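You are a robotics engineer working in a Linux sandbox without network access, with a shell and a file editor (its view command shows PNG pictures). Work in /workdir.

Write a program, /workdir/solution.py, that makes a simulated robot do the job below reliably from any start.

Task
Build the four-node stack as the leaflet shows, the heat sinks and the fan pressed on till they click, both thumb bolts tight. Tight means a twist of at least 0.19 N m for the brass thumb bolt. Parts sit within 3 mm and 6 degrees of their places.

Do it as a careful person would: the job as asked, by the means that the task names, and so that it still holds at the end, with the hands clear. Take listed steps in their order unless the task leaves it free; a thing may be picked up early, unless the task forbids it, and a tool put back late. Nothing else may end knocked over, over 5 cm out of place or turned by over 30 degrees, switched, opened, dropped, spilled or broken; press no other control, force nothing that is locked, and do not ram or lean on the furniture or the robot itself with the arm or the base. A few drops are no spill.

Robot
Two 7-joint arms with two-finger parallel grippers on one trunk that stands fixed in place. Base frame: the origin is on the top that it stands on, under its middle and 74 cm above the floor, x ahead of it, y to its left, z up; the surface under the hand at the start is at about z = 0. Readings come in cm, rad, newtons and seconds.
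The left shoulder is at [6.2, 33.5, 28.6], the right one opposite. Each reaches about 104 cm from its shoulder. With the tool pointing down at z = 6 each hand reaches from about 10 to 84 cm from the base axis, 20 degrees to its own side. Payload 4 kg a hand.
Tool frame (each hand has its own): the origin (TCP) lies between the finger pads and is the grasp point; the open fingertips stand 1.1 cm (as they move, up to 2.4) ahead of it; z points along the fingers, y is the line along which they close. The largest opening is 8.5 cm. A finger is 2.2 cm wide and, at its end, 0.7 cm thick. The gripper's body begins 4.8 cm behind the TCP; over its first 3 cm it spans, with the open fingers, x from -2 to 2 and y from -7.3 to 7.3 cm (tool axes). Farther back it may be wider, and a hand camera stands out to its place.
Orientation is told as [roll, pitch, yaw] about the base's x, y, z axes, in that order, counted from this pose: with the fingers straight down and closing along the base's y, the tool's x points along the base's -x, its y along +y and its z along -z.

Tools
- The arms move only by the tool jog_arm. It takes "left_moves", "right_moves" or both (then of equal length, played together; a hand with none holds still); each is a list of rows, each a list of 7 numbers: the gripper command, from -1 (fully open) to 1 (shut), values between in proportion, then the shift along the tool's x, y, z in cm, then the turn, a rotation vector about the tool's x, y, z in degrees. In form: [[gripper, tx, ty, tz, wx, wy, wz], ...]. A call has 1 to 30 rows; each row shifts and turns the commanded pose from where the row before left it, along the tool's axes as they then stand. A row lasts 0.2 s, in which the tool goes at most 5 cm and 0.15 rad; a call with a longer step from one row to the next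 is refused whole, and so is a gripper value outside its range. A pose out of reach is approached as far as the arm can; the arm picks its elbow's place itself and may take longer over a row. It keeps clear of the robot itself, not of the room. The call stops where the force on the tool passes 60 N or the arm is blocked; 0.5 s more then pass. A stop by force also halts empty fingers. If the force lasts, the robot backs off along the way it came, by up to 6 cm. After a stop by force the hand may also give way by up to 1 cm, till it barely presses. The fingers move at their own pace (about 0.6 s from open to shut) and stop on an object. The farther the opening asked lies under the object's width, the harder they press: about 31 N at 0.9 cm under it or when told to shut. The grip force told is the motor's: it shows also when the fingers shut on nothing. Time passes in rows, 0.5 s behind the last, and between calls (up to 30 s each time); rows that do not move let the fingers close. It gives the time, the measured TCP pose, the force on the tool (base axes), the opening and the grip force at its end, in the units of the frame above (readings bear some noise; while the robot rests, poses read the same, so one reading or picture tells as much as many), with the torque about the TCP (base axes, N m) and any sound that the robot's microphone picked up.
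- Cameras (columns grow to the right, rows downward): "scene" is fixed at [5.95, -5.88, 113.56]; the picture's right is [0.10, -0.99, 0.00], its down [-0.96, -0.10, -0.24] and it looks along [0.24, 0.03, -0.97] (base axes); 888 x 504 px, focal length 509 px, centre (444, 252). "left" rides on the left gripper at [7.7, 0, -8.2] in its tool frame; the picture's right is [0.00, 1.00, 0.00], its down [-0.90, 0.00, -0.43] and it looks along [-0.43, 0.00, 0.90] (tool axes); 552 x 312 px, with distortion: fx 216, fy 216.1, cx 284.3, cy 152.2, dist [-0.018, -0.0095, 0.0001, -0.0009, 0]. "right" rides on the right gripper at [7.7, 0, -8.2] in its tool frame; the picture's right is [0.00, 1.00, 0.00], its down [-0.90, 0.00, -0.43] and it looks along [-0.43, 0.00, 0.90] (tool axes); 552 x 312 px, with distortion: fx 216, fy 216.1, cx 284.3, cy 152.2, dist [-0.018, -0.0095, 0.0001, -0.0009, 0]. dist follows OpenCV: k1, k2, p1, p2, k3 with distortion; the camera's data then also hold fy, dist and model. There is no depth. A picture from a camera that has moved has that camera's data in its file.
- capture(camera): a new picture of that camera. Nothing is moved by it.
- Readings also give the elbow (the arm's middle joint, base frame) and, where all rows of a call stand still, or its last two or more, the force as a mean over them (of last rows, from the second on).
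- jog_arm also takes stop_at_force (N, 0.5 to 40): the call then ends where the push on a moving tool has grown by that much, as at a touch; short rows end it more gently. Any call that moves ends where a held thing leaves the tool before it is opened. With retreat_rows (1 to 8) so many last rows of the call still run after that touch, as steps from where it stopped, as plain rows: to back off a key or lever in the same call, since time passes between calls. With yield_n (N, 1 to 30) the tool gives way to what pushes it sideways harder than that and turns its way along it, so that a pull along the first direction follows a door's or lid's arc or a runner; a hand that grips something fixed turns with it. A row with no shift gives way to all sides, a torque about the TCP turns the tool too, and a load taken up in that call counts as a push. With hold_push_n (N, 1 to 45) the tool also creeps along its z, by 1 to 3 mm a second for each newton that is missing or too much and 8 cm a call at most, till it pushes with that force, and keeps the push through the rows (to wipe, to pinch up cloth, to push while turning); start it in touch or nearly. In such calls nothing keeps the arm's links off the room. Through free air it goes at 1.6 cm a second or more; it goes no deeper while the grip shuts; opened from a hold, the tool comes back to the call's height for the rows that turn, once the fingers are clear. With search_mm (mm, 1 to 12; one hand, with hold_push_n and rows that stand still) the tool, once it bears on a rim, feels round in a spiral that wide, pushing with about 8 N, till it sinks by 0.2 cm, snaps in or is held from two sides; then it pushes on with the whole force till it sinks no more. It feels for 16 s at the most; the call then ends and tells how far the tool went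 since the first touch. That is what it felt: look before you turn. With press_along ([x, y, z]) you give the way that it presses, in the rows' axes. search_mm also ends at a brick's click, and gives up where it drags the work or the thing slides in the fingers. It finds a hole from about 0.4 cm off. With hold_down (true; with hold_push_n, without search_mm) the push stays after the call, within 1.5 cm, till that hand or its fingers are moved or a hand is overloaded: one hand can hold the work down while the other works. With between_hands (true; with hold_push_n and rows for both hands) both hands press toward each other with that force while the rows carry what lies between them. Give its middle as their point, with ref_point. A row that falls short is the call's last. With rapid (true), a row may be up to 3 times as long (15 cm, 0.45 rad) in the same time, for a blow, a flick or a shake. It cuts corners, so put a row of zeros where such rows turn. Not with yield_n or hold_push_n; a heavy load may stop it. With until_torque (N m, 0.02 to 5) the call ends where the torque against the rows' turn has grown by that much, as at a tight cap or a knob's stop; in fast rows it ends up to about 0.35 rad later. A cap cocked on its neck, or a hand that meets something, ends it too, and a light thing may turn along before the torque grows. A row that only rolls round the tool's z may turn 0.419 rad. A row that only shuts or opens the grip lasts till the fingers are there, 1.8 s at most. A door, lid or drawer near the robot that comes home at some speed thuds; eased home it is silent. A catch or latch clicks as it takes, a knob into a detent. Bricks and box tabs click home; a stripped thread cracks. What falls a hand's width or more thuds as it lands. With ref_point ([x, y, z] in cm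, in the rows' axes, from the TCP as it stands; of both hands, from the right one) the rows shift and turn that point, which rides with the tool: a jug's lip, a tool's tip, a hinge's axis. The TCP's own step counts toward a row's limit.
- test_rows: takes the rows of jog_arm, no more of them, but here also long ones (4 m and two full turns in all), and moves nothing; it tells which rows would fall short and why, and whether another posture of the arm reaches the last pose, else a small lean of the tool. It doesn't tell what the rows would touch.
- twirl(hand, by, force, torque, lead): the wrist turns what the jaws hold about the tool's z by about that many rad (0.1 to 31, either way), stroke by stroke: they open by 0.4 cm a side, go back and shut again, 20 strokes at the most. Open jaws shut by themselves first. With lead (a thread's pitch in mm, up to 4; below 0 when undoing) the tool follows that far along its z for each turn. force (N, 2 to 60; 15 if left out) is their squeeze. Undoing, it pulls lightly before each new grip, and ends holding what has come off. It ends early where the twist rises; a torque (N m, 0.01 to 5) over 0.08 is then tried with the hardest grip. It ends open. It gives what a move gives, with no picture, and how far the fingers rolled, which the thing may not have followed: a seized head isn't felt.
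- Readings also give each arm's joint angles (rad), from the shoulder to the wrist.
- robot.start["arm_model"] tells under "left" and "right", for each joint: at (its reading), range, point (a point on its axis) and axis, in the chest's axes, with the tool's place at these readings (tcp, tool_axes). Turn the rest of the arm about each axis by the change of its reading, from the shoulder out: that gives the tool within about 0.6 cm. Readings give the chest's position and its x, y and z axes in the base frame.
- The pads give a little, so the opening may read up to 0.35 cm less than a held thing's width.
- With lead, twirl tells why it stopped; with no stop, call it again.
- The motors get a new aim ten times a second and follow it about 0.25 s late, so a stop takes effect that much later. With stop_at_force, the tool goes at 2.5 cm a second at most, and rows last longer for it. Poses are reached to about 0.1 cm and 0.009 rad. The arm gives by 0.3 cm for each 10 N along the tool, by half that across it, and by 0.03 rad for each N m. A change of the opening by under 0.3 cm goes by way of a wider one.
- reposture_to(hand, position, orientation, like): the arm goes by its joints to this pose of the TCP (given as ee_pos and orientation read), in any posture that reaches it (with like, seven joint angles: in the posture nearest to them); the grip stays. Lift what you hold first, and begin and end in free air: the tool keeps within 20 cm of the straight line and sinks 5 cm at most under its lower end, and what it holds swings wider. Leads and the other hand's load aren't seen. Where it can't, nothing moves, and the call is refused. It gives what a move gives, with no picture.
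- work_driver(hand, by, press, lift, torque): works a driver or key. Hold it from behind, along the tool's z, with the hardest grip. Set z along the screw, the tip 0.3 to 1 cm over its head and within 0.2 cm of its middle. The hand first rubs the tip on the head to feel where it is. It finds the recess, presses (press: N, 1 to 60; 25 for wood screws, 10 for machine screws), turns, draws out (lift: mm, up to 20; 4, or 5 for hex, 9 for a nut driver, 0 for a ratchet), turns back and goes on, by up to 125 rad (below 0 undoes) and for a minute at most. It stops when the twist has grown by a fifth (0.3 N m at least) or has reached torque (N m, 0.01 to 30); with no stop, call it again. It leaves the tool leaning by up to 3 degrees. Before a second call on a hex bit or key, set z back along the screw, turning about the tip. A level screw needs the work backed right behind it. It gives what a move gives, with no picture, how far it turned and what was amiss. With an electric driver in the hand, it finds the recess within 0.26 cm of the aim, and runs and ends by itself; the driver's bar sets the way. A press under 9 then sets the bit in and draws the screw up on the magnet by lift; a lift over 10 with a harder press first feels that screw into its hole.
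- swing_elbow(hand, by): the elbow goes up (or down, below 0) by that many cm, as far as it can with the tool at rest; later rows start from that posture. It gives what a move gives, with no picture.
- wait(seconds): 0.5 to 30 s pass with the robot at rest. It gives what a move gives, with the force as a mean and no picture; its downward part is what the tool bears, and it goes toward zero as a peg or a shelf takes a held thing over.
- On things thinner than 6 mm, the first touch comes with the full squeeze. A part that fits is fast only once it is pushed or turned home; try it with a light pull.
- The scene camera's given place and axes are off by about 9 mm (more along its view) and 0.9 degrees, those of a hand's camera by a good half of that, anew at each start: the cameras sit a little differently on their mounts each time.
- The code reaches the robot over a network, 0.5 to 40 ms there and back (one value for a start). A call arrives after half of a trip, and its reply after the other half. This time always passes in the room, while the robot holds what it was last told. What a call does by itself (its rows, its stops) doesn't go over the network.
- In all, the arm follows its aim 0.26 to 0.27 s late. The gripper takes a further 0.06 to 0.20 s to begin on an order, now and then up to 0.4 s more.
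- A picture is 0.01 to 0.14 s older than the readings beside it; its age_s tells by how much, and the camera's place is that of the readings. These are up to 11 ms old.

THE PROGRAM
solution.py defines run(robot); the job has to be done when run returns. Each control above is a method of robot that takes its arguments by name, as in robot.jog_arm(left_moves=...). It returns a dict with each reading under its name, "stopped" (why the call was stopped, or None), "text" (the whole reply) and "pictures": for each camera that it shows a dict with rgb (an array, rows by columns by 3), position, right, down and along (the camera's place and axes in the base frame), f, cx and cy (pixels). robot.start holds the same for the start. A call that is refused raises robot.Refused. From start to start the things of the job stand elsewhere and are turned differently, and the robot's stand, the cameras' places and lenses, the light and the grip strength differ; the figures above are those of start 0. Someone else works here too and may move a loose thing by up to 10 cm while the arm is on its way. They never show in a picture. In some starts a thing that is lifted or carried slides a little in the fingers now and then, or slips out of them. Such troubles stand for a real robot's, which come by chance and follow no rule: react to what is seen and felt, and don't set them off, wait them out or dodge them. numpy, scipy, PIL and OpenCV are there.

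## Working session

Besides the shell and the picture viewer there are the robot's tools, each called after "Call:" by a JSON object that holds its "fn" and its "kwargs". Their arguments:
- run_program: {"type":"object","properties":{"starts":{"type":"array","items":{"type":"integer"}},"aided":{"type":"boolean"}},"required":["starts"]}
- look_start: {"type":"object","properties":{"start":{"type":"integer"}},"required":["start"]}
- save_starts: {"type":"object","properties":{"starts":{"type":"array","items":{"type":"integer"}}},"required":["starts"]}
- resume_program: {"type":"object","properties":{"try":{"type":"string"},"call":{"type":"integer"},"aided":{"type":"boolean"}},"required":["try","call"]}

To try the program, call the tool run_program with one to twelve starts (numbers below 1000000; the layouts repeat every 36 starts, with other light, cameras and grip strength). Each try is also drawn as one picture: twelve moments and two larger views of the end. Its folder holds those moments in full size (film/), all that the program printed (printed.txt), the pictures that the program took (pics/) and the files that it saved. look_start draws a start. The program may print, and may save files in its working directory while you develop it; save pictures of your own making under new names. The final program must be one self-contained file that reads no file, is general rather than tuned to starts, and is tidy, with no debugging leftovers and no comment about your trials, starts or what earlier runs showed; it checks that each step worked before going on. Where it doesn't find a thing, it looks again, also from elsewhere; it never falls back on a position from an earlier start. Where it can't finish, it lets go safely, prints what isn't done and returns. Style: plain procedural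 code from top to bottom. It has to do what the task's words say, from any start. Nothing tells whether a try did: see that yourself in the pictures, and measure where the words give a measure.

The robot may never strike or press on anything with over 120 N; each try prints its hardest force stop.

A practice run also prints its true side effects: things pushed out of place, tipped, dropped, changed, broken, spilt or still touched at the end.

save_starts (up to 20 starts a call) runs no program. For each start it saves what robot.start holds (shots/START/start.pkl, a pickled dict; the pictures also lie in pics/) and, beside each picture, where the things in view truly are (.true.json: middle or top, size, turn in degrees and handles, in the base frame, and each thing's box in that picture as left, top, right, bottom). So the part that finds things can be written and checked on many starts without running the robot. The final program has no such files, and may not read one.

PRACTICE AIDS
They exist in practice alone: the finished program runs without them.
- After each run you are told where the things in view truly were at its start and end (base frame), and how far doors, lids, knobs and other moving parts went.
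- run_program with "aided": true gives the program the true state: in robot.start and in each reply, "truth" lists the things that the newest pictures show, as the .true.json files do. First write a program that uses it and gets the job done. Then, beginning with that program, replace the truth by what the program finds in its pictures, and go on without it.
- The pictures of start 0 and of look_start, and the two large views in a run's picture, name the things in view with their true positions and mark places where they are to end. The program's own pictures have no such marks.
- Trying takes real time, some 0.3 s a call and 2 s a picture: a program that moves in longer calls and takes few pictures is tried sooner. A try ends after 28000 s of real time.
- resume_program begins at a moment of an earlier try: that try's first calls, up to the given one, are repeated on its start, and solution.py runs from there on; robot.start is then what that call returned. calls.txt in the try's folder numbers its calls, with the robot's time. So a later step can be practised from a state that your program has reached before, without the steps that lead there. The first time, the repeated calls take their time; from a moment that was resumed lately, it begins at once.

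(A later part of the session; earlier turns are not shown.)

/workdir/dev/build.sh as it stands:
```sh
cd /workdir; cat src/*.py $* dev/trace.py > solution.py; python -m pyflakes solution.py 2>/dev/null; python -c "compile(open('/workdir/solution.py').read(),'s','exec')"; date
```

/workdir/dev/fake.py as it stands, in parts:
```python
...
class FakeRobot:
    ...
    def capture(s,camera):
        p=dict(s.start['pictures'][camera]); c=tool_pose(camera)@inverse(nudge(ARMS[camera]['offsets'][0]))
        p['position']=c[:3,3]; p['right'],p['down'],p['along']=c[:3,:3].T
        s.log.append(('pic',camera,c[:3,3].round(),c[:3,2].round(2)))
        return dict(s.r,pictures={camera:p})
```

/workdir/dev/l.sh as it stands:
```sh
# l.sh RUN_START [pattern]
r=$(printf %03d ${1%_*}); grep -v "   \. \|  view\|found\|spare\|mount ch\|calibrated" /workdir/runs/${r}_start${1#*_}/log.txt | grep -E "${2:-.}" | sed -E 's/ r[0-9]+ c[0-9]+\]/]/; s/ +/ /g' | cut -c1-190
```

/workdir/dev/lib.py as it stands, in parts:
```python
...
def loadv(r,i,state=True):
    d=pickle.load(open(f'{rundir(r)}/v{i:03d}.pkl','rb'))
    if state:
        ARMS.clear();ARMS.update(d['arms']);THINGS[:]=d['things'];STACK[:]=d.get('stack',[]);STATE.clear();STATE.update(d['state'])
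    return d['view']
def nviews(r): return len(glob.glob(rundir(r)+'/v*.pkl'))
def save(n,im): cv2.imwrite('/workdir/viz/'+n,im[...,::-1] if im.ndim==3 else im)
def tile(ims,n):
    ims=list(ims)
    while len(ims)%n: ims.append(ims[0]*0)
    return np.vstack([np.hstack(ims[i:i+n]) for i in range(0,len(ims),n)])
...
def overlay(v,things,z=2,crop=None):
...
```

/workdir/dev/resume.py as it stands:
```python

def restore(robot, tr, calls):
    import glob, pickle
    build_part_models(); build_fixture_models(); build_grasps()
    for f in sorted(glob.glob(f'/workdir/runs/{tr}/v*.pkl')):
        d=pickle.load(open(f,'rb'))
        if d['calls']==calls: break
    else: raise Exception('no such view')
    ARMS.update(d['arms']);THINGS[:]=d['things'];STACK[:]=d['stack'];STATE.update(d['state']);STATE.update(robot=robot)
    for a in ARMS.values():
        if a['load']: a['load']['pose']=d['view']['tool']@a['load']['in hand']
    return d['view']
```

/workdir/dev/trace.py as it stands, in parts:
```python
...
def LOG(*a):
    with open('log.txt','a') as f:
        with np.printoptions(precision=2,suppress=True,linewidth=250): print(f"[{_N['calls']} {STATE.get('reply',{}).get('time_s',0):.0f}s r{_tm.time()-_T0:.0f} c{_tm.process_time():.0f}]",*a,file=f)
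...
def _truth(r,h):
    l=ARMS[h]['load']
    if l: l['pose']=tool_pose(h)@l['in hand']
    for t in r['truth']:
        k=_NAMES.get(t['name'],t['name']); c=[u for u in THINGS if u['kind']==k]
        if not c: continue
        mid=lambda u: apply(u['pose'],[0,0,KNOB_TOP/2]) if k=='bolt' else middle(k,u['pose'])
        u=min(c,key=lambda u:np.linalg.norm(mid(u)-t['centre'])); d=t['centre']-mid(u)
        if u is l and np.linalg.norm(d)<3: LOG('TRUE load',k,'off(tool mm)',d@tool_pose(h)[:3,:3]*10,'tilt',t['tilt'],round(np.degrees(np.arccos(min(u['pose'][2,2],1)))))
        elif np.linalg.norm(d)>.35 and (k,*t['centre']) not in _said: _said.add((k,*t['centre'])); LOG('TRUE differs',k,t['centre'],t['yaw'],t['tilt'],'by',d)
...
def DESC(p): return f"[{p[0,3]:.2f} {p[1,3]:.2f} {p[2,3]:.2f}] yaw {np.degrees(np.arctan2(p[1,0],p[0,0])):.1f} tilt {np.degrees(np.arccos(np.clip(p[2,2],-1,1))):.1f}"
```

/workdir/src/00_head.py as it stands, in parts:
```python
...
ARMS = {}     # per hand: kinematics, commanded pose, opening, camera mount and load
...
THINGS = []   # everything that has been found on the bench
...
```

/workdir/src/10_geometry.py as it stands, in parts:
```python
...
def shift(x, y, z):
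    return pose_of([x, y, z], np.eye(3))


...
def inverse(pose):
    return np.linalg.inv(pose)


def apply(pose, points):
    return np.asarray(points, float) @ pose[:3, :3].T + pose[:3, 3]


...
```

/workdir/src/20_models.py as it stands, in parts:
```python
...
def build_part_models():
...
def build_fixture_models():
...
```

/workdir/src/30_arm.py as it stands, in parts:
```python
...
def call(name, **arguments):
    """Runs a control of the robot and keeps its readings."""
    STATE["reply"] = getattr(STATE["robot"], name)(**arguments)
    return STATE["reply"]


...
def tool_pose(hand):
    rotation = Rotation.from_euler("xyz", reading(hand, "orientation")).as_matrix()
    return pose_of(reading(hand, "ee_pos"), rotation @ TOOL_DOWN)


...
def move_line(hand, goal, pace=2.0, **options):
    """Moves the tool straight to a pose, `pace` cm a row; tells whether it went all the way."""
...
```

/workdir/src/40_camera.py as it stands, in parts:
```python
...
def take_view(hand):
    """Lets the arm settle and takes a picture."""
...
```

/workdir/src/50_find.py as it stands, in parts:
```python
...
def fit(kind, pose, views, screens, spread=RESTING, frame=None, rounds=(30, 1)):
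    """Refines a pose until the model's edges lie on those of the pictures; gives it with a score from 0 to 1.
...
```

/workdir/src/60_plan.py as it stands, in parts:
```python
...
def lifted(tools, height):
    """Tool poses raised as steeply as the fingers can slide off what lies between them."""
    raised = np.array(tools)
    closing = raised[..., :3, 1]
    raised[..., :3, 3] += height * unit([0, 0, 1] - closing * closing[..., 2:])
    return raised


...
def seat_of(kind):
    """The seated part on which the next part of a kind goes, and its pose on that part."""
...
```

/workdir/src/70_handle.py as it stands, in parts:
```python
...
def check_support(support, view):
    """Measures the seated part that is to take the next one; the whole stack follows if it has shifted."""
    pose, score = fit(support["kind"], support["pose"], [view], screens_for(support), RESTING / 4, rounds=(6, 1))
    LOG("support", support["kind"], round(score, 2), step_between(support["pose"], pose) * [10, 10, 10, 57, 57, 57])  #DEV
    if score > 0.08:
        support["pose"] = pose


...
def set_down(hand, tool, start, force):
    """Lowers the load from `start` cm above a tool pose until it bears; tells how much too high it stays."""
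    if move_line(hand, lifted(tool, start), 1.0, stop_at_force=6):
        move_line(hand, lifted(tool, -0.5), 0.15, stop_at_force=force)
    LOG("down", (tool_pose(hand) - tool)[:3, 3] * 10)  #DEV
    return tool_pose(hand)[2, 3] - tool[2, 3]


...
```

Call:
{"fn": "run_program", "kwargs": {"starts": [0,3,5,7,9,11], "aided": true}}

```text
start 0: the program ran to its end; ended at 910 s after 503 calls; force stops 0; side effects: tw bolt0 is still touched; picture: runs/015_start0/film.png
truly, at the start (base frame, cm): stack base middle [25.5, -1.1, 1.0], turned -4.0 degrees; blue deck middle [41.5, 30.1, 1.7], turned -88.0 degrees; node board middle [16.6, -17.8, 0.8], turned -35.0 degrees; silver drive middle [34.0, 11.9, 1.1], turned 71.0 degrees; green deck middle [16.3, 16.5, 1.7], turned -101.0 degrees; node board middle [22.5, -35.2, 2.2], turned 114.0 degrees; silver drive middle [40.6, -19.6, 1.1], turned -90.0 degrees; yellow deck middle [26.5, 31.4, 1.7], turned -90.0 degrees; node board middle [34.2, -39.3, 0.8], turned -12.0 degrees; silver drive middle [47.7, -18.6, 1.6], turned 3.0 degrees; red deck middle [45.6, 14.6, 1.7], turned 179.0 degrees; node board middle [31.5, -19.3, 2.4], turned -37.0 degrees; silver drive middle [46.0, -35.3, 1.1], turned -102.0 degrees; white roof middle [43.9, 1.0, 0.6], turned -94.0 degrees; black heat sink middle [59.8, -28.7, 0.7], turned 47.0 degrees; black heat sink middle [68.5, -29.0, 0.7], turned -88.0 degrees
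truly, at the end (base frame, cm): stack base middle [25.5, -1.1, 1.0], turned -4.0 degrees; blue deck middle [25.5, -1.0, 3.1], turned -4.0 degrees; green deck middle [25.6, -1.0, 5.9], turned -4.0 degrees; node board middle [25.5, -2.6, 11.4], turned -4.0 degrees; yellow deck middle [25.6, -1.0, 8.7], turned -4.0 degrees; red deck middle [25.6, -0.9, 11.5], turned -4.0 degrees; white roof middle [25.5, -0.9, 13.2], turned -4.0 degrees; roof fan middle [25.5, -0.9, 13.9], turned -4.0 degrees; brass thumb bolt middle [20.5, 3.8, 23.2], turned -113.0 degrees; brass thumb bolt middle [51.4, -34.6, 7.8], turned -110.0 degrees; pink board rest middle [30.2, -23.5, 0.8], turned -90.0 degrees

start 3: the program ran to its end; ended at 197 s after 105 calls; force stops 0; side effects: none; picture: runs/015_start3/film.png
truly, at the start (base frame, cm): stack base middle [27.7, -3.3, 1.0], turned -84.0 degrees; blue deck middle [49.5, 31.4, 1.7], turned 1.0 degrees; node board middle [15.6, -23.4, 0.8], turned -14.0 degrees; silver drive middle [52.0, -19.2, 1.1], turned -89.0 degrees; green deck middle [14.3, 14.5, 1.7], turned 28.0 degrees; node board middle [43.9, -40.8, 0.8], turned 9.0 degrees; silver drive middle [66.1, -30.7, 1.1], turned -8.0 degrees; yellow deck middle [22.5, 34.4, 1.7], turned -89.0 degrees; node board middle [35.8, -21.6, 2.4], turned -104.0 degrees; silver drive middle [46.6, -30.8, 1.1], turned -167.0 degrees; red deck middle [44.0, 16.5, 1.7], turned -94.0 degrees; node board middle [26.4, -17.6, 2.4], turned 104.0 degrees; silver drive middle [46.0, -23.2, 1.6], turned 0.0 degrees; white roof middle [45.0, -0.1, 0.6], turned -14.0 degrees; black heat sink middle [35.7, -38.5, 0.7], turned 123.0 degrees; black heat sink middle [44.4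, -35.3, 0.7], turned -98.0 degrees
truly, at the end (base frame, cm): stack base middle [27.7, -3.3, 1.0], turned -84.0 degrees; blue deck middle [27.7, -3.3, 3.1], turned -84.0 degrees; node board middle [15.6, -23.4, 0.8], turned -14.0 degrees; silver drive middle [52.0, -19.2, 1.1], turned -89.0 degrees; green deck middle [14.3, 14.5, 1.7], turned 28.0 degrees; node board middle [43.9, -40.8, 0.8], turned 9.0 degrees; silver drive middle [66.1, -30.7, 1.1], turned -8.0 degrees; yellow deck middle [22.5, 34.4, 1.7], turned -89.0 degrees; node board middle [25.9, -3.5, 3.0], turned -84.0 degrees; silver drive middle [46.6, -30.8, 1.1], turned -167.0 degrees; red deck middle [44.0, 16.5, 1.7], turned -94.0 degrees; node board middle [26.4, -17.6, 2.4], turned 104.0 degrees; silver drive middle [45.8, -22.6, 2.4], turned 4.0 degrees; white roof middle [45.0, -0.1, 0.6], turned -14.0 degrees; black heat sink middle [35.7, -38.5, 0.7], turned 123.0 degrees; black heat sink middle [44.4, -35.3, 0.7], turned -98.0 degrees

start 5: the program ran to its end; ended at 1111 s after 650 calls; force stops 0; side effects: none; picture: runs/015_start5/film.png
truly, at the start (base frame, cm): stack base middle [23.6, -0.9, 1.0], turned 45.0 degrees; blue deck middle [43.0, 31.3, 1.7], turned -88.0 degrees; node board middle [20.5, -38.0, 0.8], turned 153.0 degrees; silver drive middle [46.2, -10.5, 1.6], turned 0.0 degrees; green deck middle [26.1, 17.2, 1.7], turned -101.0 degrees; node board middle [15.9, -18.7, 0.8], turned 70.0 degrees; silver drive middle [46.2, -14.5, 1.6], turned 0.0 degrees; yellow deck middle [25.7, 31.8, 1.7], turned -91.0 degrees; node board middle [39.8, 3.0, 1.7], turned -146.0 degrees; silver drive middle [46.2, -18.5, 1.6], turned 0.0 degrees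; red deck middle [40.6, 16.7, 1.7], turned -87.0 degrees; node board middle [28.2, -25.6, 2.2], turned -179.0 degrees; silver drive middle [46.2, -22.5, 1.6], turned 0.0 degrees; white roof middle [44.9, -0.4, 0.6], turned -99.0 degrees; black heat sink middle [30.6, -39.5, 0.7], turned 135.0 degrees; black heat sink middle [46.8, -41.2, 0.7], turned 167.0 degrees
truly, at the end (base frame, cm): stack base middle [23.6, -0.9, 1.0], turned 45.0 degrees; blue deck middle [23.5, -0.9, 3.1], turned 45.0 degrees; node board middle [24.6, -2.1, 11.4], turned 45.0 degrees; silver drive middle [20.6, 1.8, 11.2], turned -135.0 degrees; green deck middle [23.5, -0.9, 5.9], turned 45.0 degrees; silver drive middle [20.7, 1.8, 2.8], turned -135.0 degrees; yellow deck middle [23.4, -0.9, 8.7], turned 45.0 degrees; silver drive middle [20.7, 1.9, 5.6], turned -135.0 degrees; red deck middle [23.4, -0.9, 11.5], turned 45.0 degrees; silver drive middle [20.6, 1.9, 8.4], turned -135.0 degrees; white roof middle [44.9, -0.4, 0.6], turned -99.0 degrees; black heat sink middle [45.2, -42.0, 0.7], turned 177.0 degrees; roof fan middle [61.8, 28.2, 1.0], turned -95.0 degrees; brass thumb bolt middle [42.6, -29.4, 7.8], turned -73.0 degrees; brass thumb bolt middle [44.1, -34.3, 7.8], turned -73.0 degrees; red fuse middle [33.2, 42.5, 1.8], turned -90.0 degrees
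not done: heat sink

start 7: the program ran to its end; ended at 375 s after 200 calls; force stops 0; side effects: none; picture: runs/015_start7/film.png
truly, at the start (base frame, cm): stack base middle [23.2, -3.7, 1.0], turned -11.0 degrees; blue deck middle [40.7, 32.4, 1.7], turned -84.0 degrees; node board middle [15.4, -23.8, 2.4], turned -24.0 degrees; silver drive middle [47.2, -9.6, 1.6], turned -4.0 degrees; green deck middle [24.9, 15.6, 1.7], turned -120.0 degrees; node board middle [19.9, -39.0, 1.9], turned 60.0 degrees; silver drive middle [42.3, -29.4, 1.1], turned -7.0 degrees; yellow deck middle [20.1, 34.1, 1.7], turned -94.0 degrees; node board middle [37.8, 1.2, 1.6], turned -172.0 degrees; silver drive middle [46.7, -17.6, 1.6], turned -4.0 degrees; red deck middle [43.5, 18.1, 1.7], turned -92.0 degrees; node board middle [63.0, -38.2, 1.5], turned 118.0 degrees; silver drive middle [43.5, -38.6, 1.1], turned -83.0 degrees; white roof middle [42.9, 0.6, 0.6], turned -97.0 degrees; black heat sink middle [48.3, -39.4, 0.7], turned 165.0 degrees; black heat sink middle [32.8, -41.9, 0.7], turned 39.0 degrees
truly, at the end (base frame, cm): stack base middle [23.2, -3.7, 1.0], turned -11.0 degrees; blue deck middle [23.2, -3.7, 3.1], turned -11.0 degrees; node board middle [23.0, -5.5, 5.8], turned -11.0 degrees; silver drive middle [46.8, -9.2, 2.4], turned 2.0 degrees; green deck middle [23.3, -3.7, 5.9], turned -11.0 degrees; node board middle [19.9, -39.0, 1.9], turned 60.0 degrees; silver drive middle [42.3, -29.4, 1.1], turned -7.0 degrees; yellow deck middle [20.1, 34.1, 1.7], turned -94.0 degrees; red deck middle [43.5, 18.1, 1.7], turned -92.0 degrees; node board middle [63.0, -38.2, 1.5], turned 118.0 degrees; silver drive middle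 [43.5, -38.6, 1.1], turned -83.0 degrees; white roof middle [42.9, 0.6, 0.6], turned -97.0 degrees; black heat sink middle [48.3, -39.4, 0.7], turned 165.0 degrees; black heat sink middle [32.8, -41.9, 0.7], turned 39.0 degrees; black heat sink middle [58.3, -38.7, 0.7], turned 67.0 degrees; roof fan middle [62.9, 31.8, 1.0], turned -82.0 degrees

start 9: the program ran to its end; ended at 311 s after 185 calls; force stops 0; side effects: none; picture: runs/015_start9/film.png
truly, at the start (base frame, cm): stack base middle [24.4, -21.0, 1.0], turned -92.0 degrees; blue deck middle [37.7, 11.6, 1.7], turned -90.0 degrees; node board middle [21.5, -32.2, 1.8], turned 2.0 degrees; silver drive middle [46.4, -32.3, 1.6], turned -1.0 degrees; green deck middle [20.5, -3.6, 1.7], turned -71.0 degrees; node board middle [20.5, -44.2, 1.8], turned 137.0 degrees; silver drive middle [45.2, -29.7, 1.1], turned -179.0 degrees; yellow deck middle [13.6, 15.0, 1.7], turned 108.0 degrees; node board middle [45.1, -52.7, 0.8], turned 92.0 degrees; silver drive middle [46.2, -40.3, 1.6], turned -1.0 degrees; red deck middle [37.4, -3.8, 1.7], turned -89.0 degrees; node board middle [44.2, -23.6, 2.1], turned -84.0 degrees; silver drive middle [46.2, -44.3, 1.6], turned -1.0 degrees; white roof middle [41.8, -20.8, 0.6], turned 9.0 degrees; black heat sink middle [40.9, -50.4, 0.7], turned -92.0 degrees; black heat sink middle [29.9, -58.5, 0.7], turned 107.0 degrees
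truly, at the end (base frame, cm): stack base middle [24.4, -21.0, 1.0], turned -92.0 degrees; blue deck middle [24.4, -21.0, 3.1], turned -92.0 degrees; node board middle [21.5, -32.2, 1.8], turned 2.0 degrees; silver drive middle [46.4, -32.3, 1.6], turned -1.0 degrees; green deck middle [20.5, -3.6, 1.7], turned -71.0 degrees; node board middle [20.5, -44.2, 1.8], turned 137.0 degrees; silver drive middle [45.2, -29.7, 1.1], turned -179.0 degrees; yellow deck middle [13.6, 15.0, 1.7], turned 108.0 degrees; node board middle [45.2, -52.8, 0.8], turned 91.0 degrees; silver drive middle [28.3, -21.1, 2.8], turned 89.0 degrees; red deck middle [37.4, -3.8, 1.7], turned -89.0 degrees; node board middle [22.6, -21.1, 3.0], turned -92.0 degrees; white roof middle [41.8, -20.7, 0.6], turned 9.0 degrees; black heat sink middle [22.7, -19.8, 3.3], turned 88.0 degrees; black heat sink middle [29.9, -58.5, 0.7], turned 107.0 degrees; black heat sink middle [47.3, -60.3, 0.7], turned -11.0 degrees

start 11: the program ran to its end; ended at 668 s after 370 calls; force stops 0; side effects: none; picture: runs/015_start11/film.png
truly, at the start (base frame, cm): stack base middle [23.8, -1.2, 1.0], turned -24.0 degrees; blue deck middle [44.0, 31.2, 1.7], turned -87.0 degrees; node board middle [22.5, -17.6, 2.6], turned 161.0 degrees; silver drive middle [32.8, -39.9, 1.1], turned -141.0 degrees; green deck middle [18.8, 15.6, 1.7], turned -94.0 degrees; node board middle [37.3, -11.8, 1.9], turned 97.0 degrees; silver drive middle [48.0, -13.3, 1.6], turned 2.0 degrees; yellow deck middle [26.0, 32.2, 1.7], turned -104.0 degrees; node board middle [44.3, -38.1, 1.5], turned -154.0 degrees; silver drive middle [65.7, -28.9, 1.1], turned 23.0 degrees; red deck middle [41.7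, 16.8, 1.7], turned -88.0 degrees; node board middle [47.1, -3.1, 1.8], turned -154.0 degrees; silver drive middle [48.3, -21.3, 1.6], turned 2.0 degrees; white roof middle [44.4, 2.0, 0.6], turned -88.0 degrees; black heat sink middle [12.4, -21.8, 0.7], turned -12.0 degrees; black heat sink middle [21.8, -37.7, 0.7], turned 153.0 degrees
truly, at the end (base frame, cm): stack base middle [23.8, -1.2, 1.0], turned -24.0 degrees; blue deck middle [23.8, -1.2, 3.1], turned -24.0 degrees; node board middle [23.2, -2.8, 8.6], turned -24.0 degrees; green deck middle [23.9, -1.2, 5.9], turned -25.0 degrees; node board middle [23.2, -2.8, 3.0], turned -24.0 degrees; yellow deck middle [23.9, -1.2, 8.7], turned -25.0 degrees; node board middle [23.3, -2.8, 11.4], turned -24.0 degrees; silver drive middle [65.7, -28.9, 1.1], turned 23.0 degrees; red deck middle [23.9, -1.3, 11.5], turned -25.0 degrees; node board middle [23.2, -2.7, 5.8], turned -25.0 degrees; white roof middle [44.4, 2.0, 0.5], turned -88.0 degrees; black heat sink middle [49.6, -37.0, 0.7], turned 28.0 degrees; roof fan middle [63.5, 31.3, 1.0], turned 0.0 degrees; brass thumb bolt middle [56.6, -26.0, 7.8], turned -93.0 degrees; brass thumb bolt middle [56.3, -31.1, 7.8], turned -93.0 degrees
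not done: drive
```

```bash
cd /workdir; for s in 0 3 5 7 9 11; do echo == $s; sh dev/l.sh 15_$s "TRUE load" | sed 's/TRUE load//; s/off(tool mm)//' | awk '{$1="";$2="";printf "%s;", $0}'; echo; done; sh dev/l.sh 15_3 | tail -8;  sh dev/l.sh 15_7 | tail -7; sh dev/l.sh 15_9 | tail -26
```

```text
== 0
  blue deck [-0.54 0.04 -0.68] tilt 0 0;  board [ 0.31 0.18 -0.84] tilt 1 0;  drive [ 0.63 -0.41 0.6 ] tilt 0 0;  heat sink [ 0.67 -0.21 -0.4 ] tilt 0 0;  green deck [-1.38 0.14 -0.48] tilt 0 0;  board [ 0.08 0.44 -0.35] tilt 0 0;  drive [-0.2 0.23 0.7 ] tilt 0 0;  heat sink [0.49 0.5 0.52] tilt 1 0;  yellow deck [-1.43 0.24 0.8 ] tilt 0 0;  board [-1.67 0.28 0.84] tilt 0 0;  drive [-0.69 0.07 0.4 ] tilt 0 0;  heat sink [-0.4 0.4 0.3] tilt 0 0;  red deck [-0.33 0.25 0.1 ] tilt 0 0;  board [ 0.03 -0.21 -0.1 ] tilt 0 0;  board [-0.28 0.17 0.13] tilt 0 0;  drive [-0.23 0.07 0.8 ] tilt 0 0;  heat sink [-2.48 0.62 1. ] tilt 2 0;  heat sink [ 0.68 -0.03 0.3 ] tilt 0 0;  roof [-1. -0.44 1.3 ] tilt 0 0;
== 3
  blue deck [ 0.74 0.72 -0.32] tilt 0 0;  board [-0.81 -0.91 -0.2 ] tilt 0 0;
== 5
  blue deck [ 0.38 -0.27 -0.08] tilt 0 0;  board [-0.33 -0.04 -0.77] tilt 1 0;  drive [ 0.13 -0.36 -0.7 ] tilt 0 0;  heat sink [ 0.01 0.14 -0.3 ] tilt 0 0;  green deck [0.13 0.01 0.32] tilt 0 0;  board [0.28 0.14 0.47] tilt 0 0;  drive [ 0.33 0.28 -0.7 ] tilt 0 0;  heat sink [0.48 0.03 1.13] tilt 1 0;  yellow deck [-0.79 -0.2 0.52] tilt 0 0;  board [ 0.72 -0.16 -1.9 ] tilt 1 0;  drive [0.07 0.03 0.2 ] tilt 0 0;  heat sink [ 0.54 -0.14 0.98] tilt 0 0;  red deck [-0.55 -0.44 -0.38] tilt 0 0;  board [ 0.48 -0.22 -0.1 ] tilt 0 0;  drive [-0.4 0.45 0.4 ] tilt 0 0;
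== 7
  blue deck [ 0.83 0.2 -0.42] tilt 0 0;  board [-0.01 0.36 0.76] tilt 1 0;  drive [-0.57 -0.22 0.5 ] tilt 0 0;  green deck [ 0.4 -0.27 0.82] tilt 0 0;  board [-0.41 -0.42 -0.35] tilt 1 0;
== 9
  blue deck [ 0.02 -0.37 -0.64] tilt 0 0;  board [ 0.28 -0.16 0.79] tilt 0 0;  drive [-0.81 0.38 0.4 ] tilt 0 0;  heat sink [ 0.72 -0.22 3.23] tilt 1 0;
== 11
  blue deck [-0.16 -0.4 -0.8 ] tilt 0 0;  board [ 0.27 0.3 -0.51] tilt 1 0;  drive [-0.21 -0.19 0.5 ] tilt 0 0;  heat sink [ 0.48 -0.3 -0.58] tilt 0 0;  green deck [-0.16 -0.24 -0.58] tilt 0 0;  board [-0.35 0.56 -0.18] tilt 0 0;  drive [0.84 0.37 0.3 ] tilt 0 0;  yellow deck [-0.37 -0.17 0.7 ] tilt 0 0;  board [0.17 0.31 3.76] tilt 5 0;  drive [-0.24 0.06 0.14] tilt 1 0;  heat sink [-0.64 -0.45 -0.31] tilt 1 0;  red deck [ 0.21 -0.13 -0.6 ] tilt 0 0;  board [ 3.43 -0.6 7.84] tilt 6 0;
[87 169s] down [-0.29 -0.11 0.39]
[92 174s] after board True 0.19 [-0.19 -1.12 0.5 -0.13 0.23 0.16]
[92 174s] PLAN drive right True 0.9 [45.83 -23.25 0.50] yaw -179.3 tilt 0.0 grasp [0.00 0.00 3.53] yaw 180.0 tilt 180.0 1.1 0.8
[96 184s] last look drive 0.17 [-0.18 0.51 -0. -0. 0. 0.25]
[105 197s] TRUE differs drive [45.8, -22.6, 2.4] 4.0 0 by [-6.14 -3.34 1.3 ]
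[105 197s] after drive False 0.03 [135.77 96.62 62.9 -0. -0. -63.96]
[105 197s] STOP not seated
[105 197s] END
[186 346s] after board True 0.26 [ 1.11 -0.84 0.25 0.02 -0.14 0.1 ]
[186 346s] PLAN drive right True 1.1 [47.26 -9.63 0.50] yaw 176.9 tilt 0.0 grasp [0.00 0.00 3.53] yaw 180.0 tilt 180.0 1.1 0.8
[192 362s] last look drive 0.33 [-0.09 0.29 -0. -0. 0. -0.11]
[200 375s] TRUE differs drive [46.8, -9.2, 2.4] 2.0 0 by [ 1.94 -1.68 -5.15]
[200 375s] after drive False 0.02 [ 219.38 -34.85 19.5 0.15 0.04 -151.51]
[200 375s] STOP not seated
[200 375s] END
[109 197s] PLAN heat sink right True 2.7 [40.94 -50.41 0.00] yaw 86.4 tilt 0.0 grasp [0.00 0.22 2.97] yaw 90.0 tilt 170.0 2.8 0.8
[113 209s] last look heat sink 0.36 [ 0.26 -0.59 0. 0. 0. 0.35]
[118 217s] TRUE differs heat sink [40.9, -50.4, 0.7] -92.0 0 by [-6.41 9.93 0.05]
[124 229s] PLAN heat sink right True 2.6 [40.95 -50.43 0.00] yaw 87.8 tilt 0.0 grasp [0.00 0.22 2.97] yaw 90.0 tilt 170.0 2.8 0.8
[128 240s] last look heat sink 0.43 [ 0.38 -0.45 0. 0. 0. 0.04]
[135 254s] TRUE load heat sink off(tool mm) [ 0.72 -0.22 3.23] tilt 1 0
[135 254s] in hand 0.02 [ 0.08 0.09 0. -0.01 -0.07 0.05] 0.35 [ 1.59 -0.01 0.34 0.01 7.95 -0.02]
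[135 254s] support board 0.2 [ 1.19 -0.27 0. -0. -0. 0.22]
[137 258s] down [ 0.03 -0.51 4.38]
[140 261s] down [-0.22 -0.22 4.48]
[143 264s] down [0.16 0.24 4.38]
[146 267s] down [0.9 0.27 4.38]
[149 270s] down [ 0.71 -0.5 6.68]
[152 273s] down [1. 0.01 4.28]
[156 278s] down [ 0.21 -0.23 6.48]
[159 281s] down [0.06 0.3 5.48]
[162 285s] down [0.54 0.21 4.18]
[166 290s] down [-0.6 -0.2 4.28]
[170 295s] down [0.53 0.21 6.48]
[173 298s] down [0.04 0.39 6.48]
[176 301s] down [-0.97 0.33 5.48]
[179 304s] down [-1.18 -0.25 3.78]
[185 311s] TRUE differs heat sink [22.7, -19.8, 3.3] 88.0 0 by [-0.22 0.03 -0.81]
[185 311s] after heat sink False 0.08 [ 1.01 1.74 9.18 0.08 0.12 -0.06]
[185 311s] STOP not seated
[185 311s] END
```

```bash
cd /workdir && cat > dev/c.sh <<'E'
# c.sh RUN_START from to : all lines for calls from..to
r=$(printf %03d ${1%_*}); awk -v a=$2 -v b=$3 '{n=substr($1,2)+0} n>=a&&n<=b' /workdir/runs/${r}_start${1#*_}/log.txt | sed -E "s/ r[0-9]+ c[0-9]+\]/]/; s/ +/ /g; s/'stop_at_force': /f/" | cut -c1-${4:-200}
E
sh dev/c.sh 15_3 96 103 330; sh dev/c.sh 15_7 192 198 330; sh dev/c.sh 15_9 113 116;  sh dev/c.sh 15_9 128 137
```

```text
[96 184s] view 24 right
[96 184s] last look drive 0.17 [-0.18 0.51 -0. -0. 0. 0.25]
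[97 184s] . jog_a r [ 45.79 -23.34 3.98] [ 0.1 -0.1 -178.9] F [ 0. -0.6 -0.3] o 1.92 {f6}
[98 186s] . jog_a r [ 45.79 -23.34 4.1 ] [ 0.1 -0.1 -178.9] F [ 0.3 -0.1 0.9] o 1.15 
[99 188s] . jog_a r [ 45.8 -23.36 9.02] [ 0.1 -0.1 -178.9] F [-0.1 0.8 -0.2] o 1.1 {f15}
[100 190s] . repos r [ 45.78 -23.39 12.05] [ 0.1 -0.1 -178.9] F [-0.3 0.8 0.4] o 1.1 dq=0.00 
[101 191s] . repos r [ 42.56 -15.51 11.47] [ 0. -0.1 -147.8] F [-0.5 2.6 -0.4] o 0.0 dq=0.72 stopped (right hand): the held thing left the tool; the commanded pose is now the measured one
[102 193s] . jog_a r [ 42.68 -15.82 11.45] [ 0.3 -0.1 -148.6] F [-0.4 0.4 0.4] o 1.58 
[103 195s] . jog_a r [ 42.68 -15.84 16.51] [ 0.3 -0.1 -148.6] F [ 1.3 -0.2 0. ] o 1.58 
[192 362s] view 40 right
[192 362s] last look drive 0.33 [-0.09 0.29 -0. -0. 0. -0.11]
[193 362s] . jog_a r [47.17 -9.64 4.09] [ 0. -0.1 176.6] F [ 0. -0.9 0.3] o 1.92 {f6}
[194 364s] . jog_a r [47.18 -9.62 4.11] [ 0. -0.1 176.6] F [ 0.3 -0.7 0.8] o 1.04 
[195 366s] . jog_a r [47.2 -9.61 9.1 ] [ 0. 0. 176.6] F [-0.3 -0.4 0. ] o 1.04 {f15}
[196 368s] . repos r [44.76 -7.55 10.04] [ 0. 0. -163.2] F [0.4 0.7 0.6] o 0.01 dq=2.14 stopped (right hand): the held thing left the tool; the commanded pose is now the measured one
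[197 371s] . jog_a r [44.78 -7.57 10.03] [ 0.1 0. -163.2] F [ 0.1 -0.8 -0.6] o 1.6 
[198 372s] . jog_a r [44.76 -7.56 15.09] [ 0.1 0. -163.2] F [ 0. -0.3 0.1] o 1.6 
[113 209s] view 27 right
[113 209s] last look heat sink 0.36 [ 0.26 -0.59 0. 0. 0. 0.35]
[114 209s] . jog_a r [ 40.82 -50.37 3.5 ] [ 0.1 -9.9 -3.5] F [-0.9 -0.3 0.1] o 3.61 {f6} TOUCH
[115 212s] . jog_a r [ 40.77 -50.41 8. ] [ 0.1 -9.9 -3.5] F [ 0.2 0.9 -0.1] o 3.61 
[116 214s] . repos r [ 42.7 -49.79 15.17] [ 0. 0.1 20.2] F [ 0.4 -0.2 -0.7] o 3.61 dq=0.03 
[128 240s] view 31 right
[128 240s] last look heat sink 0.43 [ 0.38 -0.45 0. 0. 0. 0.04]
[129 240s] . jog_a r [ 40.76 -50.48 2.92] [ 0.1 -9.8 -2.3] F [-0.1 -0.3 0. ] o 3.61 {f6}
[130 243s] . jog_a r [ 40.73 -50.47 3.06] [ 0.1 -9.8 -2.3] F [-0.7 0.2 0.2] o 2.78 
[131 244s] . jog_a r [ 40.77 -50.44 8.01] [ 0.1 -9.8 -2.3] F [ 0.1 0.1 -0.8] o 2.78 {f15}
[132 247s] . repos r [ 40.81 -50.52 11.08] [-1.5 -9.6 6.7] F [-0.2 -0.1 -0.4] o 2.78 dq=0.05 
[133 248s] . repos r [ 23.01 -19.61 10.51] [ 0. -10. 178.1] F [0.1 0. 0.2] o 2.78 dq=0.01 
[135 254s] TRUE load heat sink off(tool mm) [ 0.72 -0.22 3.23] tilt 1 0
[135 254s] view 32 right
[135 254s] in hand 0.02 [ 0.08 0.09 0. -0.01 -0.07 0.05] 0.35 [ 1.59 -0.01 0.34 0.01 7.95 -0.02]
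[135 254s] support board 0.2 [ 1.19 -0.27 0. -0. -0. 0.22]
[136 254s] . jog_a r [ 23.18 -19.85 6.08] [ -0.1 -17.9 178.2] F [ 0.5 -0.1 0.9] o 2.78 {f6}
[137 256s] . jog_a r [ 23.11 -19.84 5.92] [ -0.1 -17.8 178.3] F [ 0.2 -0.6 0.8] o 2.78 {f4} TOUCH
[137 258s] down [ 0.03 -0.51 4.38]
```

```bash
cd /workdir && sh dev/l.sh 15_11 "PLAN|TRUE diff|in hand|after" | cut -c1-150 | sed -n 19,60p
```

```text
[162 306s] PLAN board right True 1.2 [47.28 -2.94 1.02] yaw -153.9 tilt 11.9 grasp [3.40 0.23 2.92] yaw 90.0 tilt 170.0 1.9 0.8
[174 330s] in hand 0.28 [ 0.3 0.17 0.07 -0.27 0.16 0.11] 0.28 [ 0.11 0.09 0.35 -0.21 0.17 0.16]
[181 340s] after board True 0.29 [-0.34 0.24 -0.26 -0.08 -0.06 0.3 ]
[181 340s] PLAN drive right True 0.9 [48.22 -21.30 0.50] yaw 2.8 tilt 0.0 grasp [0.00 0.00 3.53] yaw 0.0 tilt 180.0 1.1 0.8
[192 358s] in hand 0.41 [0.32 0.1 0.01 0.02 0.01 0.08] 0.48 [0.22 0.13 0.86 0.12 1.78 0.05]
[202 371s] after drive True 0.54 [-0.52 0.44 -0.01 -0.09 -0.07 0.22]
[202 371s] PLAN heat sink right True 1.0 [45.70 -26.54 -0.00] yaw 55.3 tilt 0.0 grasp [0.00 0.00 2.82] yaw 90.0 tilt 180.0 2.8 0.8
[214 402s] in hand 0.28 [-0.13 -0.03 0. -0. 0.15 0.02] 0.36 [-2.6 -0.01 1.71 -0.04 6.77 0.06]
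[224 414s] after heat sink True 0.14 [-0.44 -0.14 0.2 -0.08 -0. 0.12]
[224 414s] PLAN yellow deck right True 0.5 [25.99 32.23 -0.00] yaw -104.6 tilt 0.0 grasp [0.00 3.90 2.87] yaw 180.0 tilt 180.0 1.8 0.8
[234 433s] in hand 0.32 [-0.01 0.12 0.13 -0.5 -0.07 -0.02] 0.34 [-0.37 0.01 1.06 -0.11 -0.46 0.11]
[241 443s] after yellow deck True 0.46 [ 0.62 0.27 0.48 -0.01 -0.07 -0.03]
[241 443s] PLAN board left True 1.4 [22.87 -17.57 1.88] yaw 161.6 tilt 22.4 grasp [2.43 0.05 2.56] yaw 0.0 tilt 170.0 5.2 0.8
[256 473s] in hand 0.11 [-0.03 0.08 0.02 -0.02 0.37 0.26] 0.19 [ 1.17 0.12 0.35 -0.16 5.13 0.07]
[263 483s] after board True 0.22 [-0.62 0.11 0.95 0.13 -0.04 -0.2 ]
[263 483s] PLAN drive right True 3.4 [32.77 -39.78 0.00] yaw 38.9 tilt 0.0 grasp [0.70 0.00 3.74] yaw 0.0 tilt 148.0 1.1 0.8
[276 507s] in hand 0.29 [-0.08 0.03 0.01 0.01 0.02 0.02] 0.35 [-1.28 0.05 0.39 0.09 -3.8 0.02]
[283 518s] after drive True 0.34 [ 0.04 0.13 0.23 0.14 -0.08 0.02]
[283 518s] PLAN heat sink left True 2.2 [12.34 -21.84 0.00] yaw 168.9 tilt 0.0 grasp [-0.00 -0.43 3.05] yaw -90.0 tilt 160.0 2.8 0.8
[296 547s] in hand 0.33 [-0.66 0.04 -0.02 -0.01 -0.11 0.04] 0.46 [-0.78 0.05 -0.4 -0.01 2.72 0.03]
[303 557s] after heat sink True 0.21 [ 0.31 1.4 0.37 0.34 0.23 -0.07]
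[303 557s] PLAN red deck right True 0.4 [41.66 16.79 -0.00] yaw -88.0 tilt 0.0 grasp [0.00 3.90 2.87] yaw 0.0 tilt 180.0 1.8 0.8
[317 582s] in hand 0.43 [ 0.31 0.04 0. -0.15 -0.24 -0. ] 0.43 [ 0.29 0.04 0.18 -0.28 -0.25 -0. ]
[324 592s] after red deck True 0.45 [-0.56 0.22 -0.1 -0.15 0.24 0.02]
[324 592s] PLAN board left True 3.6 [44.41 -37.96 0.71] yaw -154.2 tilt 9.2 grasp [3.40 -0.70 2.98] yaw -90.0 tilt 148.0 1.9 0.8
[340 626s] in hand 0.03 [ 0.2 0.11 -0. -0.05 0.09 0.32] 0.07 [ 1.26 0.03 2.19 0.99 -4.94 -0.61]
[362 652s] TRUE differs board [23.3, -2.8, 11.4] -24.0 0 by [-0.03 -0.02 -0.46]
[362 652s] after board True 0.05 [ 1.38 -2.02 4.28 0.14 -0.15 0.11]
[362 652s] PLAN drive right False 6.0 [64.45 -29.34 0.00] yaw 24.1 tilt 0.0 grasp [-0.00 -0.09 1.98] yaw -90.0 tilt 170.0 7 0.8
[365 659s] PLAN drive right False 6.0 [64.45 -29.34 0.00] yaw 24.1 tilt 0.0 grasp [-0.00 -0.09 1.98] yaw -90.0 tilt 170.0 7 0.8
[366 661s] PLAN drive right False 6.0 [64.45 -29.34 0.00] yaw 24.1 tilt 0.0 grasp [-0.00 -0.09 1.98] yaw -90.0 tilt 170.0 7 0.8
[367 663s] PLAN drive right False 5.9 [64.45 -29.34 0.00] yaw 24.1 tilt 0.0 grasp [-0.00 -0.09 1.98] yaw -90.0 tilt 170.0 7 0.8
[368 664s] PLAN drive right False 5.9 [64.45 -29.34 0.00] yaw 24.1 tilt 0.0 grasp [-0.00 -0.09 1.98] yaw -90.0 tilt 170.0 7 0.8
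[369 666s] PLAN drive right False 5.9 [64.45 -29.34 0.00] yaw 24.1 tilt 0.0 grasp [-0.00 -0.09 1.98] yaw -90.0 tilt 170.0 7 0.8
```

```bash
cd /workdir && sh dev/c.sh 15_0 490 503; cat > /tmp/a.py <<'E'
exec(open('/workdir/dev/lib.py').read())
build_part_models();build_fixture_models()
ims=[];n=nviews('15_0')
for i in (n-2,n-1):
    v=loadv('15_0',i);l=ARMS[v['hand']]['load']
    if l: l['pose']=v['tool']@l['in hand']
    T=[t for t in THINGS if t['kind'] in('bolt','roof','fan','holder')]
    ims.append(overlay(v,T,4,(apply(v['tool'],[0,0,7]),330)))
save('a.png',tile(ims,2))
E
python /tmp/a.py
```

```text
[490 885s] view 89 left
[490 885s] after fan True 0.3 [ 0.27 0.4 0.43 0.35 -0.11 -0.05]
[490 885s] PLAN bolt right True 0.3 [53.15 -29.66 0.40] yaw 0.0 tilt 1.0 grasp [0.00 0.00 15.69] yaw 90.0 tilt 180.0 2.4 0.8
[491 885s] . jog_a r [ 32.5 -32.87 53.96] [ 7.3 15.1 -153.7] F [ 0.6 0.4 -0.5] o 3.2 
[492 886s] . repos l [40.37 19.51 38.69] [ 5. -7.4 -56.2] F [ 0.3 -0.5 -0.5] o 5.49 dq=0.12 
[493 889s] . repos l [31.33 40.71 53.99] [ 9.6 -13.8 -18.4] F [0.3 0.5 0.2] o 5.49 dq=0.02 
[494 891s] . repos r [ 53.37 -29.85 22.01] [ -0.5 0.8 -90. ] F [-0.3 -0.2 0.2] o 3.2 dq=0.00 
[496 896s] view 90 right
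[496 896s] last look bolt 0.32 [ 0.1 0.56 -0.01 -0. -0. 0. ]
[497 896s] . jog_a r [ 53.37 -29.78 16.11] [ -0.5 0.8 -90. ] F [0.6 0.8 0.5] o 3.2 {f6}
[498 899s] . jog_a r [ 53.38 -29.78 16.11] [ -0.5 0.8 -90. ] F [0. 0.3 0.1] o 2.44 
[499 900s] . jog_a r [ 53.34 -29.78 22.1 ] [ -0.5 0.8 -90. ] F [-1.1 0.1 -1.4] o 2.44 {f15}
[500 903s] . repos r [20.55 4. 37.45] [ -0.2 0. -94.4] F [-0.2 0.3 -0.3] o 2.44 dq=0.09 
[501 908s] . repos r [20.67 3.96 31.49] [ -0.2 0. -94.4] F [ 0.5 1.1 -1.5] o 2.44 dq=0.02 
[503 910s] view 91 right
[503 910s] in hand 0.34 [-0.3 0.07 -0.01 0.11 -0.06 -0. ] 0.43 [-3.04 0.28 2.4 0.26 1.46 -0.02]
[503 910s] support roof 0.38 [ 0.12 0.68 -0. -0. -0. -0.01]
[503 910s] STOP bolt
[503 910s] END
```

View /workdir/viz/a.png

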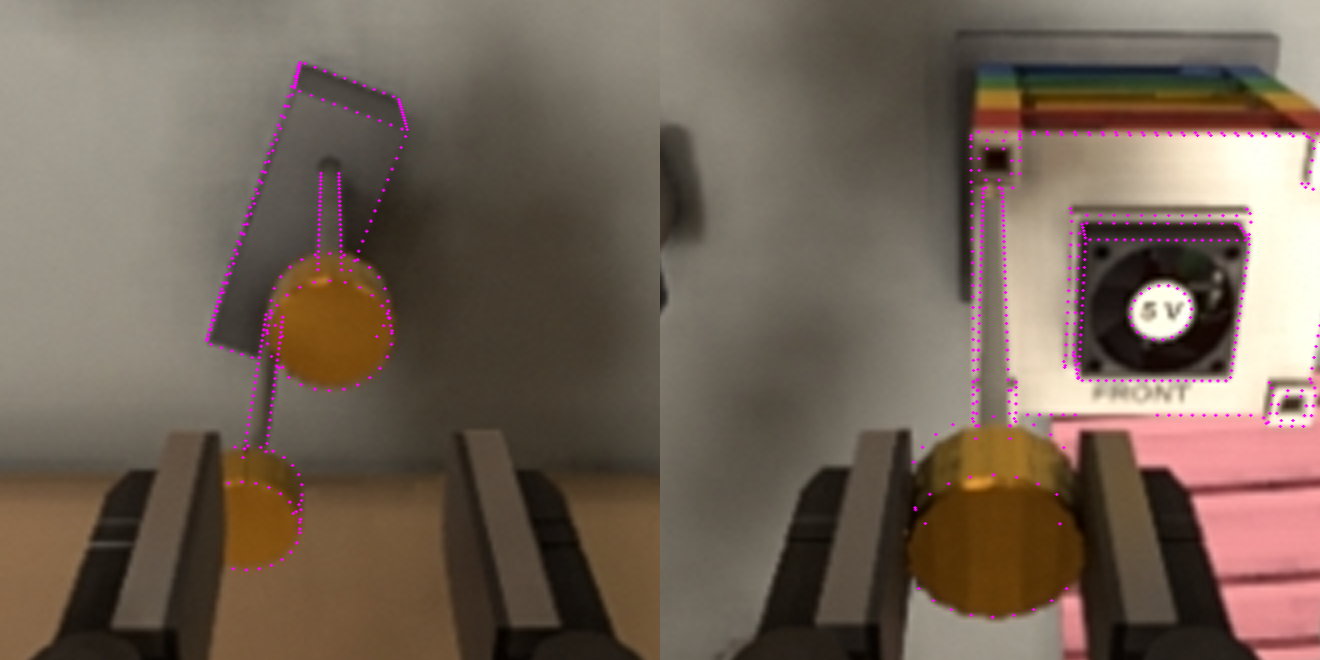

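```bash
cd /workdir && cat > dev/e8.py <<'E'

def run(robot):
    view=restore(robot,'015_start0',503); hand='right'; thing=ARMS[hand]['load']; kind='bolt'
    pose, score = fit(kind, thing["pose"], [view], np.zeros((0, 16)), np.array([0.06, 0.04, 0.015, 0.005, 0.01, 0.01]), view["tool"] @ shift(0, 0, 1.8), (6, 1))
    thing['in hand']=inverse(view['tool'])@pose
    support, offset = seat_of(kind)
    check_support(support, view)
    goal = support["pose"] @ offset
    LOG('goal',DESC(goal))
    tool = goal @ inverse(thing["in hand"])
    def tr():
        r=robot.r.capture(camera=hand); LOG('T',[{k:v for k,v in t.items() if k not in('name','size')} for t in r.get('truth',[]) if 'bolt' in t['name'] and t['centre'][1]>-10])
    tr()
    t=shift(.55,0,0)@tool
    set_down(hand,lifted(t,13),1,1.5)
    move_line(hand,lifted(t,14))
    move_line(hand,lifted(tool,14))
    for h in (11,5,-1.5):
        ok=move_line(hand,lifted(tool,h),0.3,stop_at_force=2.5); LOG('down',(tool_pose(hand)-tool)[:3,3])
        if not ok: break
    take_view(hand);tr()
    for i in range(4):
        r=call('twirl',hand=hand,by=6.28 if i==0 else 20,lead=1.0,torque=0.25)
        LOG(r['text'][r['text'].find('right joints'):]); LOG('at',(tool_pose(hand)-tool)[:3,3]); tr()
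    take_view(hand)
E
sh dev/build.sh dev/resume.py dev/e8.py
```

```text
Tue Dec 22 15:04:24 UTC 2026
```

Call:
{"fn": "resume_program", "kwargs": {"try": "015_start0", "call": 503, "aided": true}}

```text
start 0: the program ran to its end; ended at 1091 s after 21 calls; force stops 0; side effects: none; picture: runs/016_start0/film.png
truly, at the start (base frame, cm): stack base middle [25.5, -1.1, 1.0], turned -4.0 degrees; blue deck middle [41.5, 30.1, 1.7], turned -88.0 degrees; node board middle [16.6, -17.8, 0.8], turned -35.0 degrees; silver drive middle [34.0, 11.9, 1.1], turned 71.0 degrees; green deck middle [16.3, 16.5, 1.7], turned -101.0 degrees; node board middle [22.5, -35.2, 2.2], turned 114.0 degrees; silver drive middle [40.6, -19.6, 1.1], turned -90.0 degrees; yellow deck middle [26.5, 31.4, 1.7], turned -90.0 degrees; node board middle [34.2, -39.3, 0.8], turned -12.0 degrees; silver drive middle [47.7, -18.6, 1.6], turned 3.0 degrees; red deck middle [45.6, 14.6, 1.7], turned 179.0 degrees; node board middle [31.5, -19.3, 2.4], turned -37.0 degrees; silver drive middle [46.0, -35.3, 1.1], turned -102.0 degrees; white roof middle [43.9, 1.0, 0.6], turned -94.0 degrees; black heat sink middle [59.8, -28.7, 0.7], turned 47.0 degrees; black heat sink middle [68.5, -29.0, 0.7], turned -88.0 degrees
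truly, at the end (base frame, cm): stack base middle [25.5, -1.0, 1.0], turned -5.0 degrees; blue deck middle [25.5, -1.0, 3.1], turned -5.0 degrees; green deck middle [25.5, -1.0, 5.9], turned -4.0 degrees; node board middle [25.4, -2.6, 11.4], turned -4.0 degrees; silver drive middle [25.8, 2.9, 2.8], turned 175.0 degrees; yellow deck middle [25.5, -0.9, 8.7], turned -4.0 degrees; node board middle [25.5, -2.6, 8.6], turned -4.0 degrees; silver drive middle [25.9, 3.0, 5.6], turned -4.0 degrees; red deck middle [25.5, -0.9, 11.5], turned -4.0 degrees; node board middle [25.4, -2.7, 3.0], turned -4.0 degrees; silver drive middle [25.8, 3.0, 11.2], turned 176.0 degrees; white roof middle [25.5, -0.9, 13.1], turned -4.0 degrees; black heat sink middle [24.1, -2.6, 3.2], turned -4.0 degrees; black heat sink middle [24.2, -2.5, 8.8], turned -4.0 degrees; roof fan middle [25.5, -0.9, 13.9], turned -4.0 degrees; brass thumb bolt middle [20.6, 3.8, 8.1], turned -42.0 degrees
```

```bash
cd /workdir && cat runs/016*/log.txt | grep -v "^chest\|^right joints" | cut -c1-400
```

```text
[0 910s r515 c1] support roof 0.38 [ 0.12  0.68 -0.   -0.   -0.   -0.02]
[0 910s r515 c1] goal [20.65 4.01 0.60] yaw -4.4 tilt 0.0
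[0 910s r515 c1] T []
[1 910s r516 c1]   . jog_a r [21.26  4.07 30.29] [  0.2   0.  -94.4] F [-0.3  0.4 -0.2] o 2.43  {'stop_at_force': 6}
[2 912s r519 c1]   . jog_a r [21.13  4.05 29.2 ] [  0.2   0.  -94.4] F [-0.3  0.   0.1] o 2.43  {'stop_at_force': 1.5} TOUCH
[2 914s r519 c1] down [-0.38 -0.44 -1.09]
[3 914s r520 c1]   . jog_a r [21.13  4.02 30.3 ] [  0.3   0.  -94.4] F [-0.1 -0.4 -0.1] o 2.43  
[4 915s r521 c1]   . jog_a r [20.6   3.98 30.26] [  0.3   0.  -94.4] F [-0.1 -0.5 -1.4] o 2.43  
[5 916s r524 c1]   . jog_a r [20.56  4.08 27.29] [  0.3  -0.1 -94.4] F [-0.1 -0.9 -0.9] o 2.43  {'stop_at_force': 2.5}
[5 919s r524 c1] down [-0.08 -0.01 10.98]
[6 919s r530 c1]   . jog_a r [20.59  4.16 21.26] [  0.2   0.  -94.4] F [ 0.1 -0.6 -1.1] o 2.43  {'stop_at_force': 2.5}
[6 923s r530 c1] down [-0.05  0.07  4.95]
[7 923s r537 c1]   . jog_a r [20.59  3.98 16.91] [  0.2  -0.1 -94.4] F [ 0.8 -2.2  0.6] o 2.43  {'stop_at_force': 2.5} TOUCH
[7 927s r537 c1] down [-0.05 -0.11  0.6 ]
[9 928s r540 c1]   view 0 right
[9 928s r541 c1] T []
[10 928s r580 c1]   . twirl r [20.61  3.74 16.82] [-0.1  0.4 85.8] F [-0.2  0.  -0.5] o 3.72  {'by': 6.28, 'lead': 1.0, 'torque': 0.25} fingers rolled: 6.283 strokes: 3
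[10 951s r580 c1] 3
[10 951s r580 c1] at [-0.03 -0.35  0.51]
[10 951s r580 c1] T []
[11 951s r674 c1]   . twirl r [20.59  3.79 16.63] [ 0.2  0.3 45.9] F [ 0.4  0.  -0.6] o 3.72  {'by': 20, 'lead': 1.0, 'torque': 0.25} fingers rolled: 13.265 strokes: 5
[11 1012s r674 c1] 5
[11 1012s r674 c1] at [-0.05 -0.3   0.32]
[11 1012s r675 c1] T []
[12 1012s r769 c2]   . twirl r [20.54  3.8  16.43] [   0.1   -0.8 -144. ] F [ 0.2  0.4 -0.3] o 3.72  {'by': 20, 'lead': 1.0, 'torque': 0.25} fingers rolled: 10.542 strokes: 6 stopped: the twist at the wrist rose to the torque asked for
[12 1078s r769 c2] r
[12 1078s r769 c2] at [-0.1  -0.29  0.12]
[12 1078s r769 c2] T []
[13 1078s r784 c2]   . twirl r [20.55  3.8  16.43] [   0.2   -0.8 -146.8] F [ 0.3 -0.2 -0.1] o 3.72  {'by': 20, 'lead': 1.0, 'torque': 0.25} fingers rolled: 0.017 strokes: 2 stopped: the twist at the wrist rose to the torque asked for
[13 1090s r784 c2] r
[13 1090s r784 c2] at [-0.09 -0.29  0.12]
[13 1090s r784 c2] T []
[15 1090s r785 c2]   view 1 right
[15 1090s r785 c2] END
```

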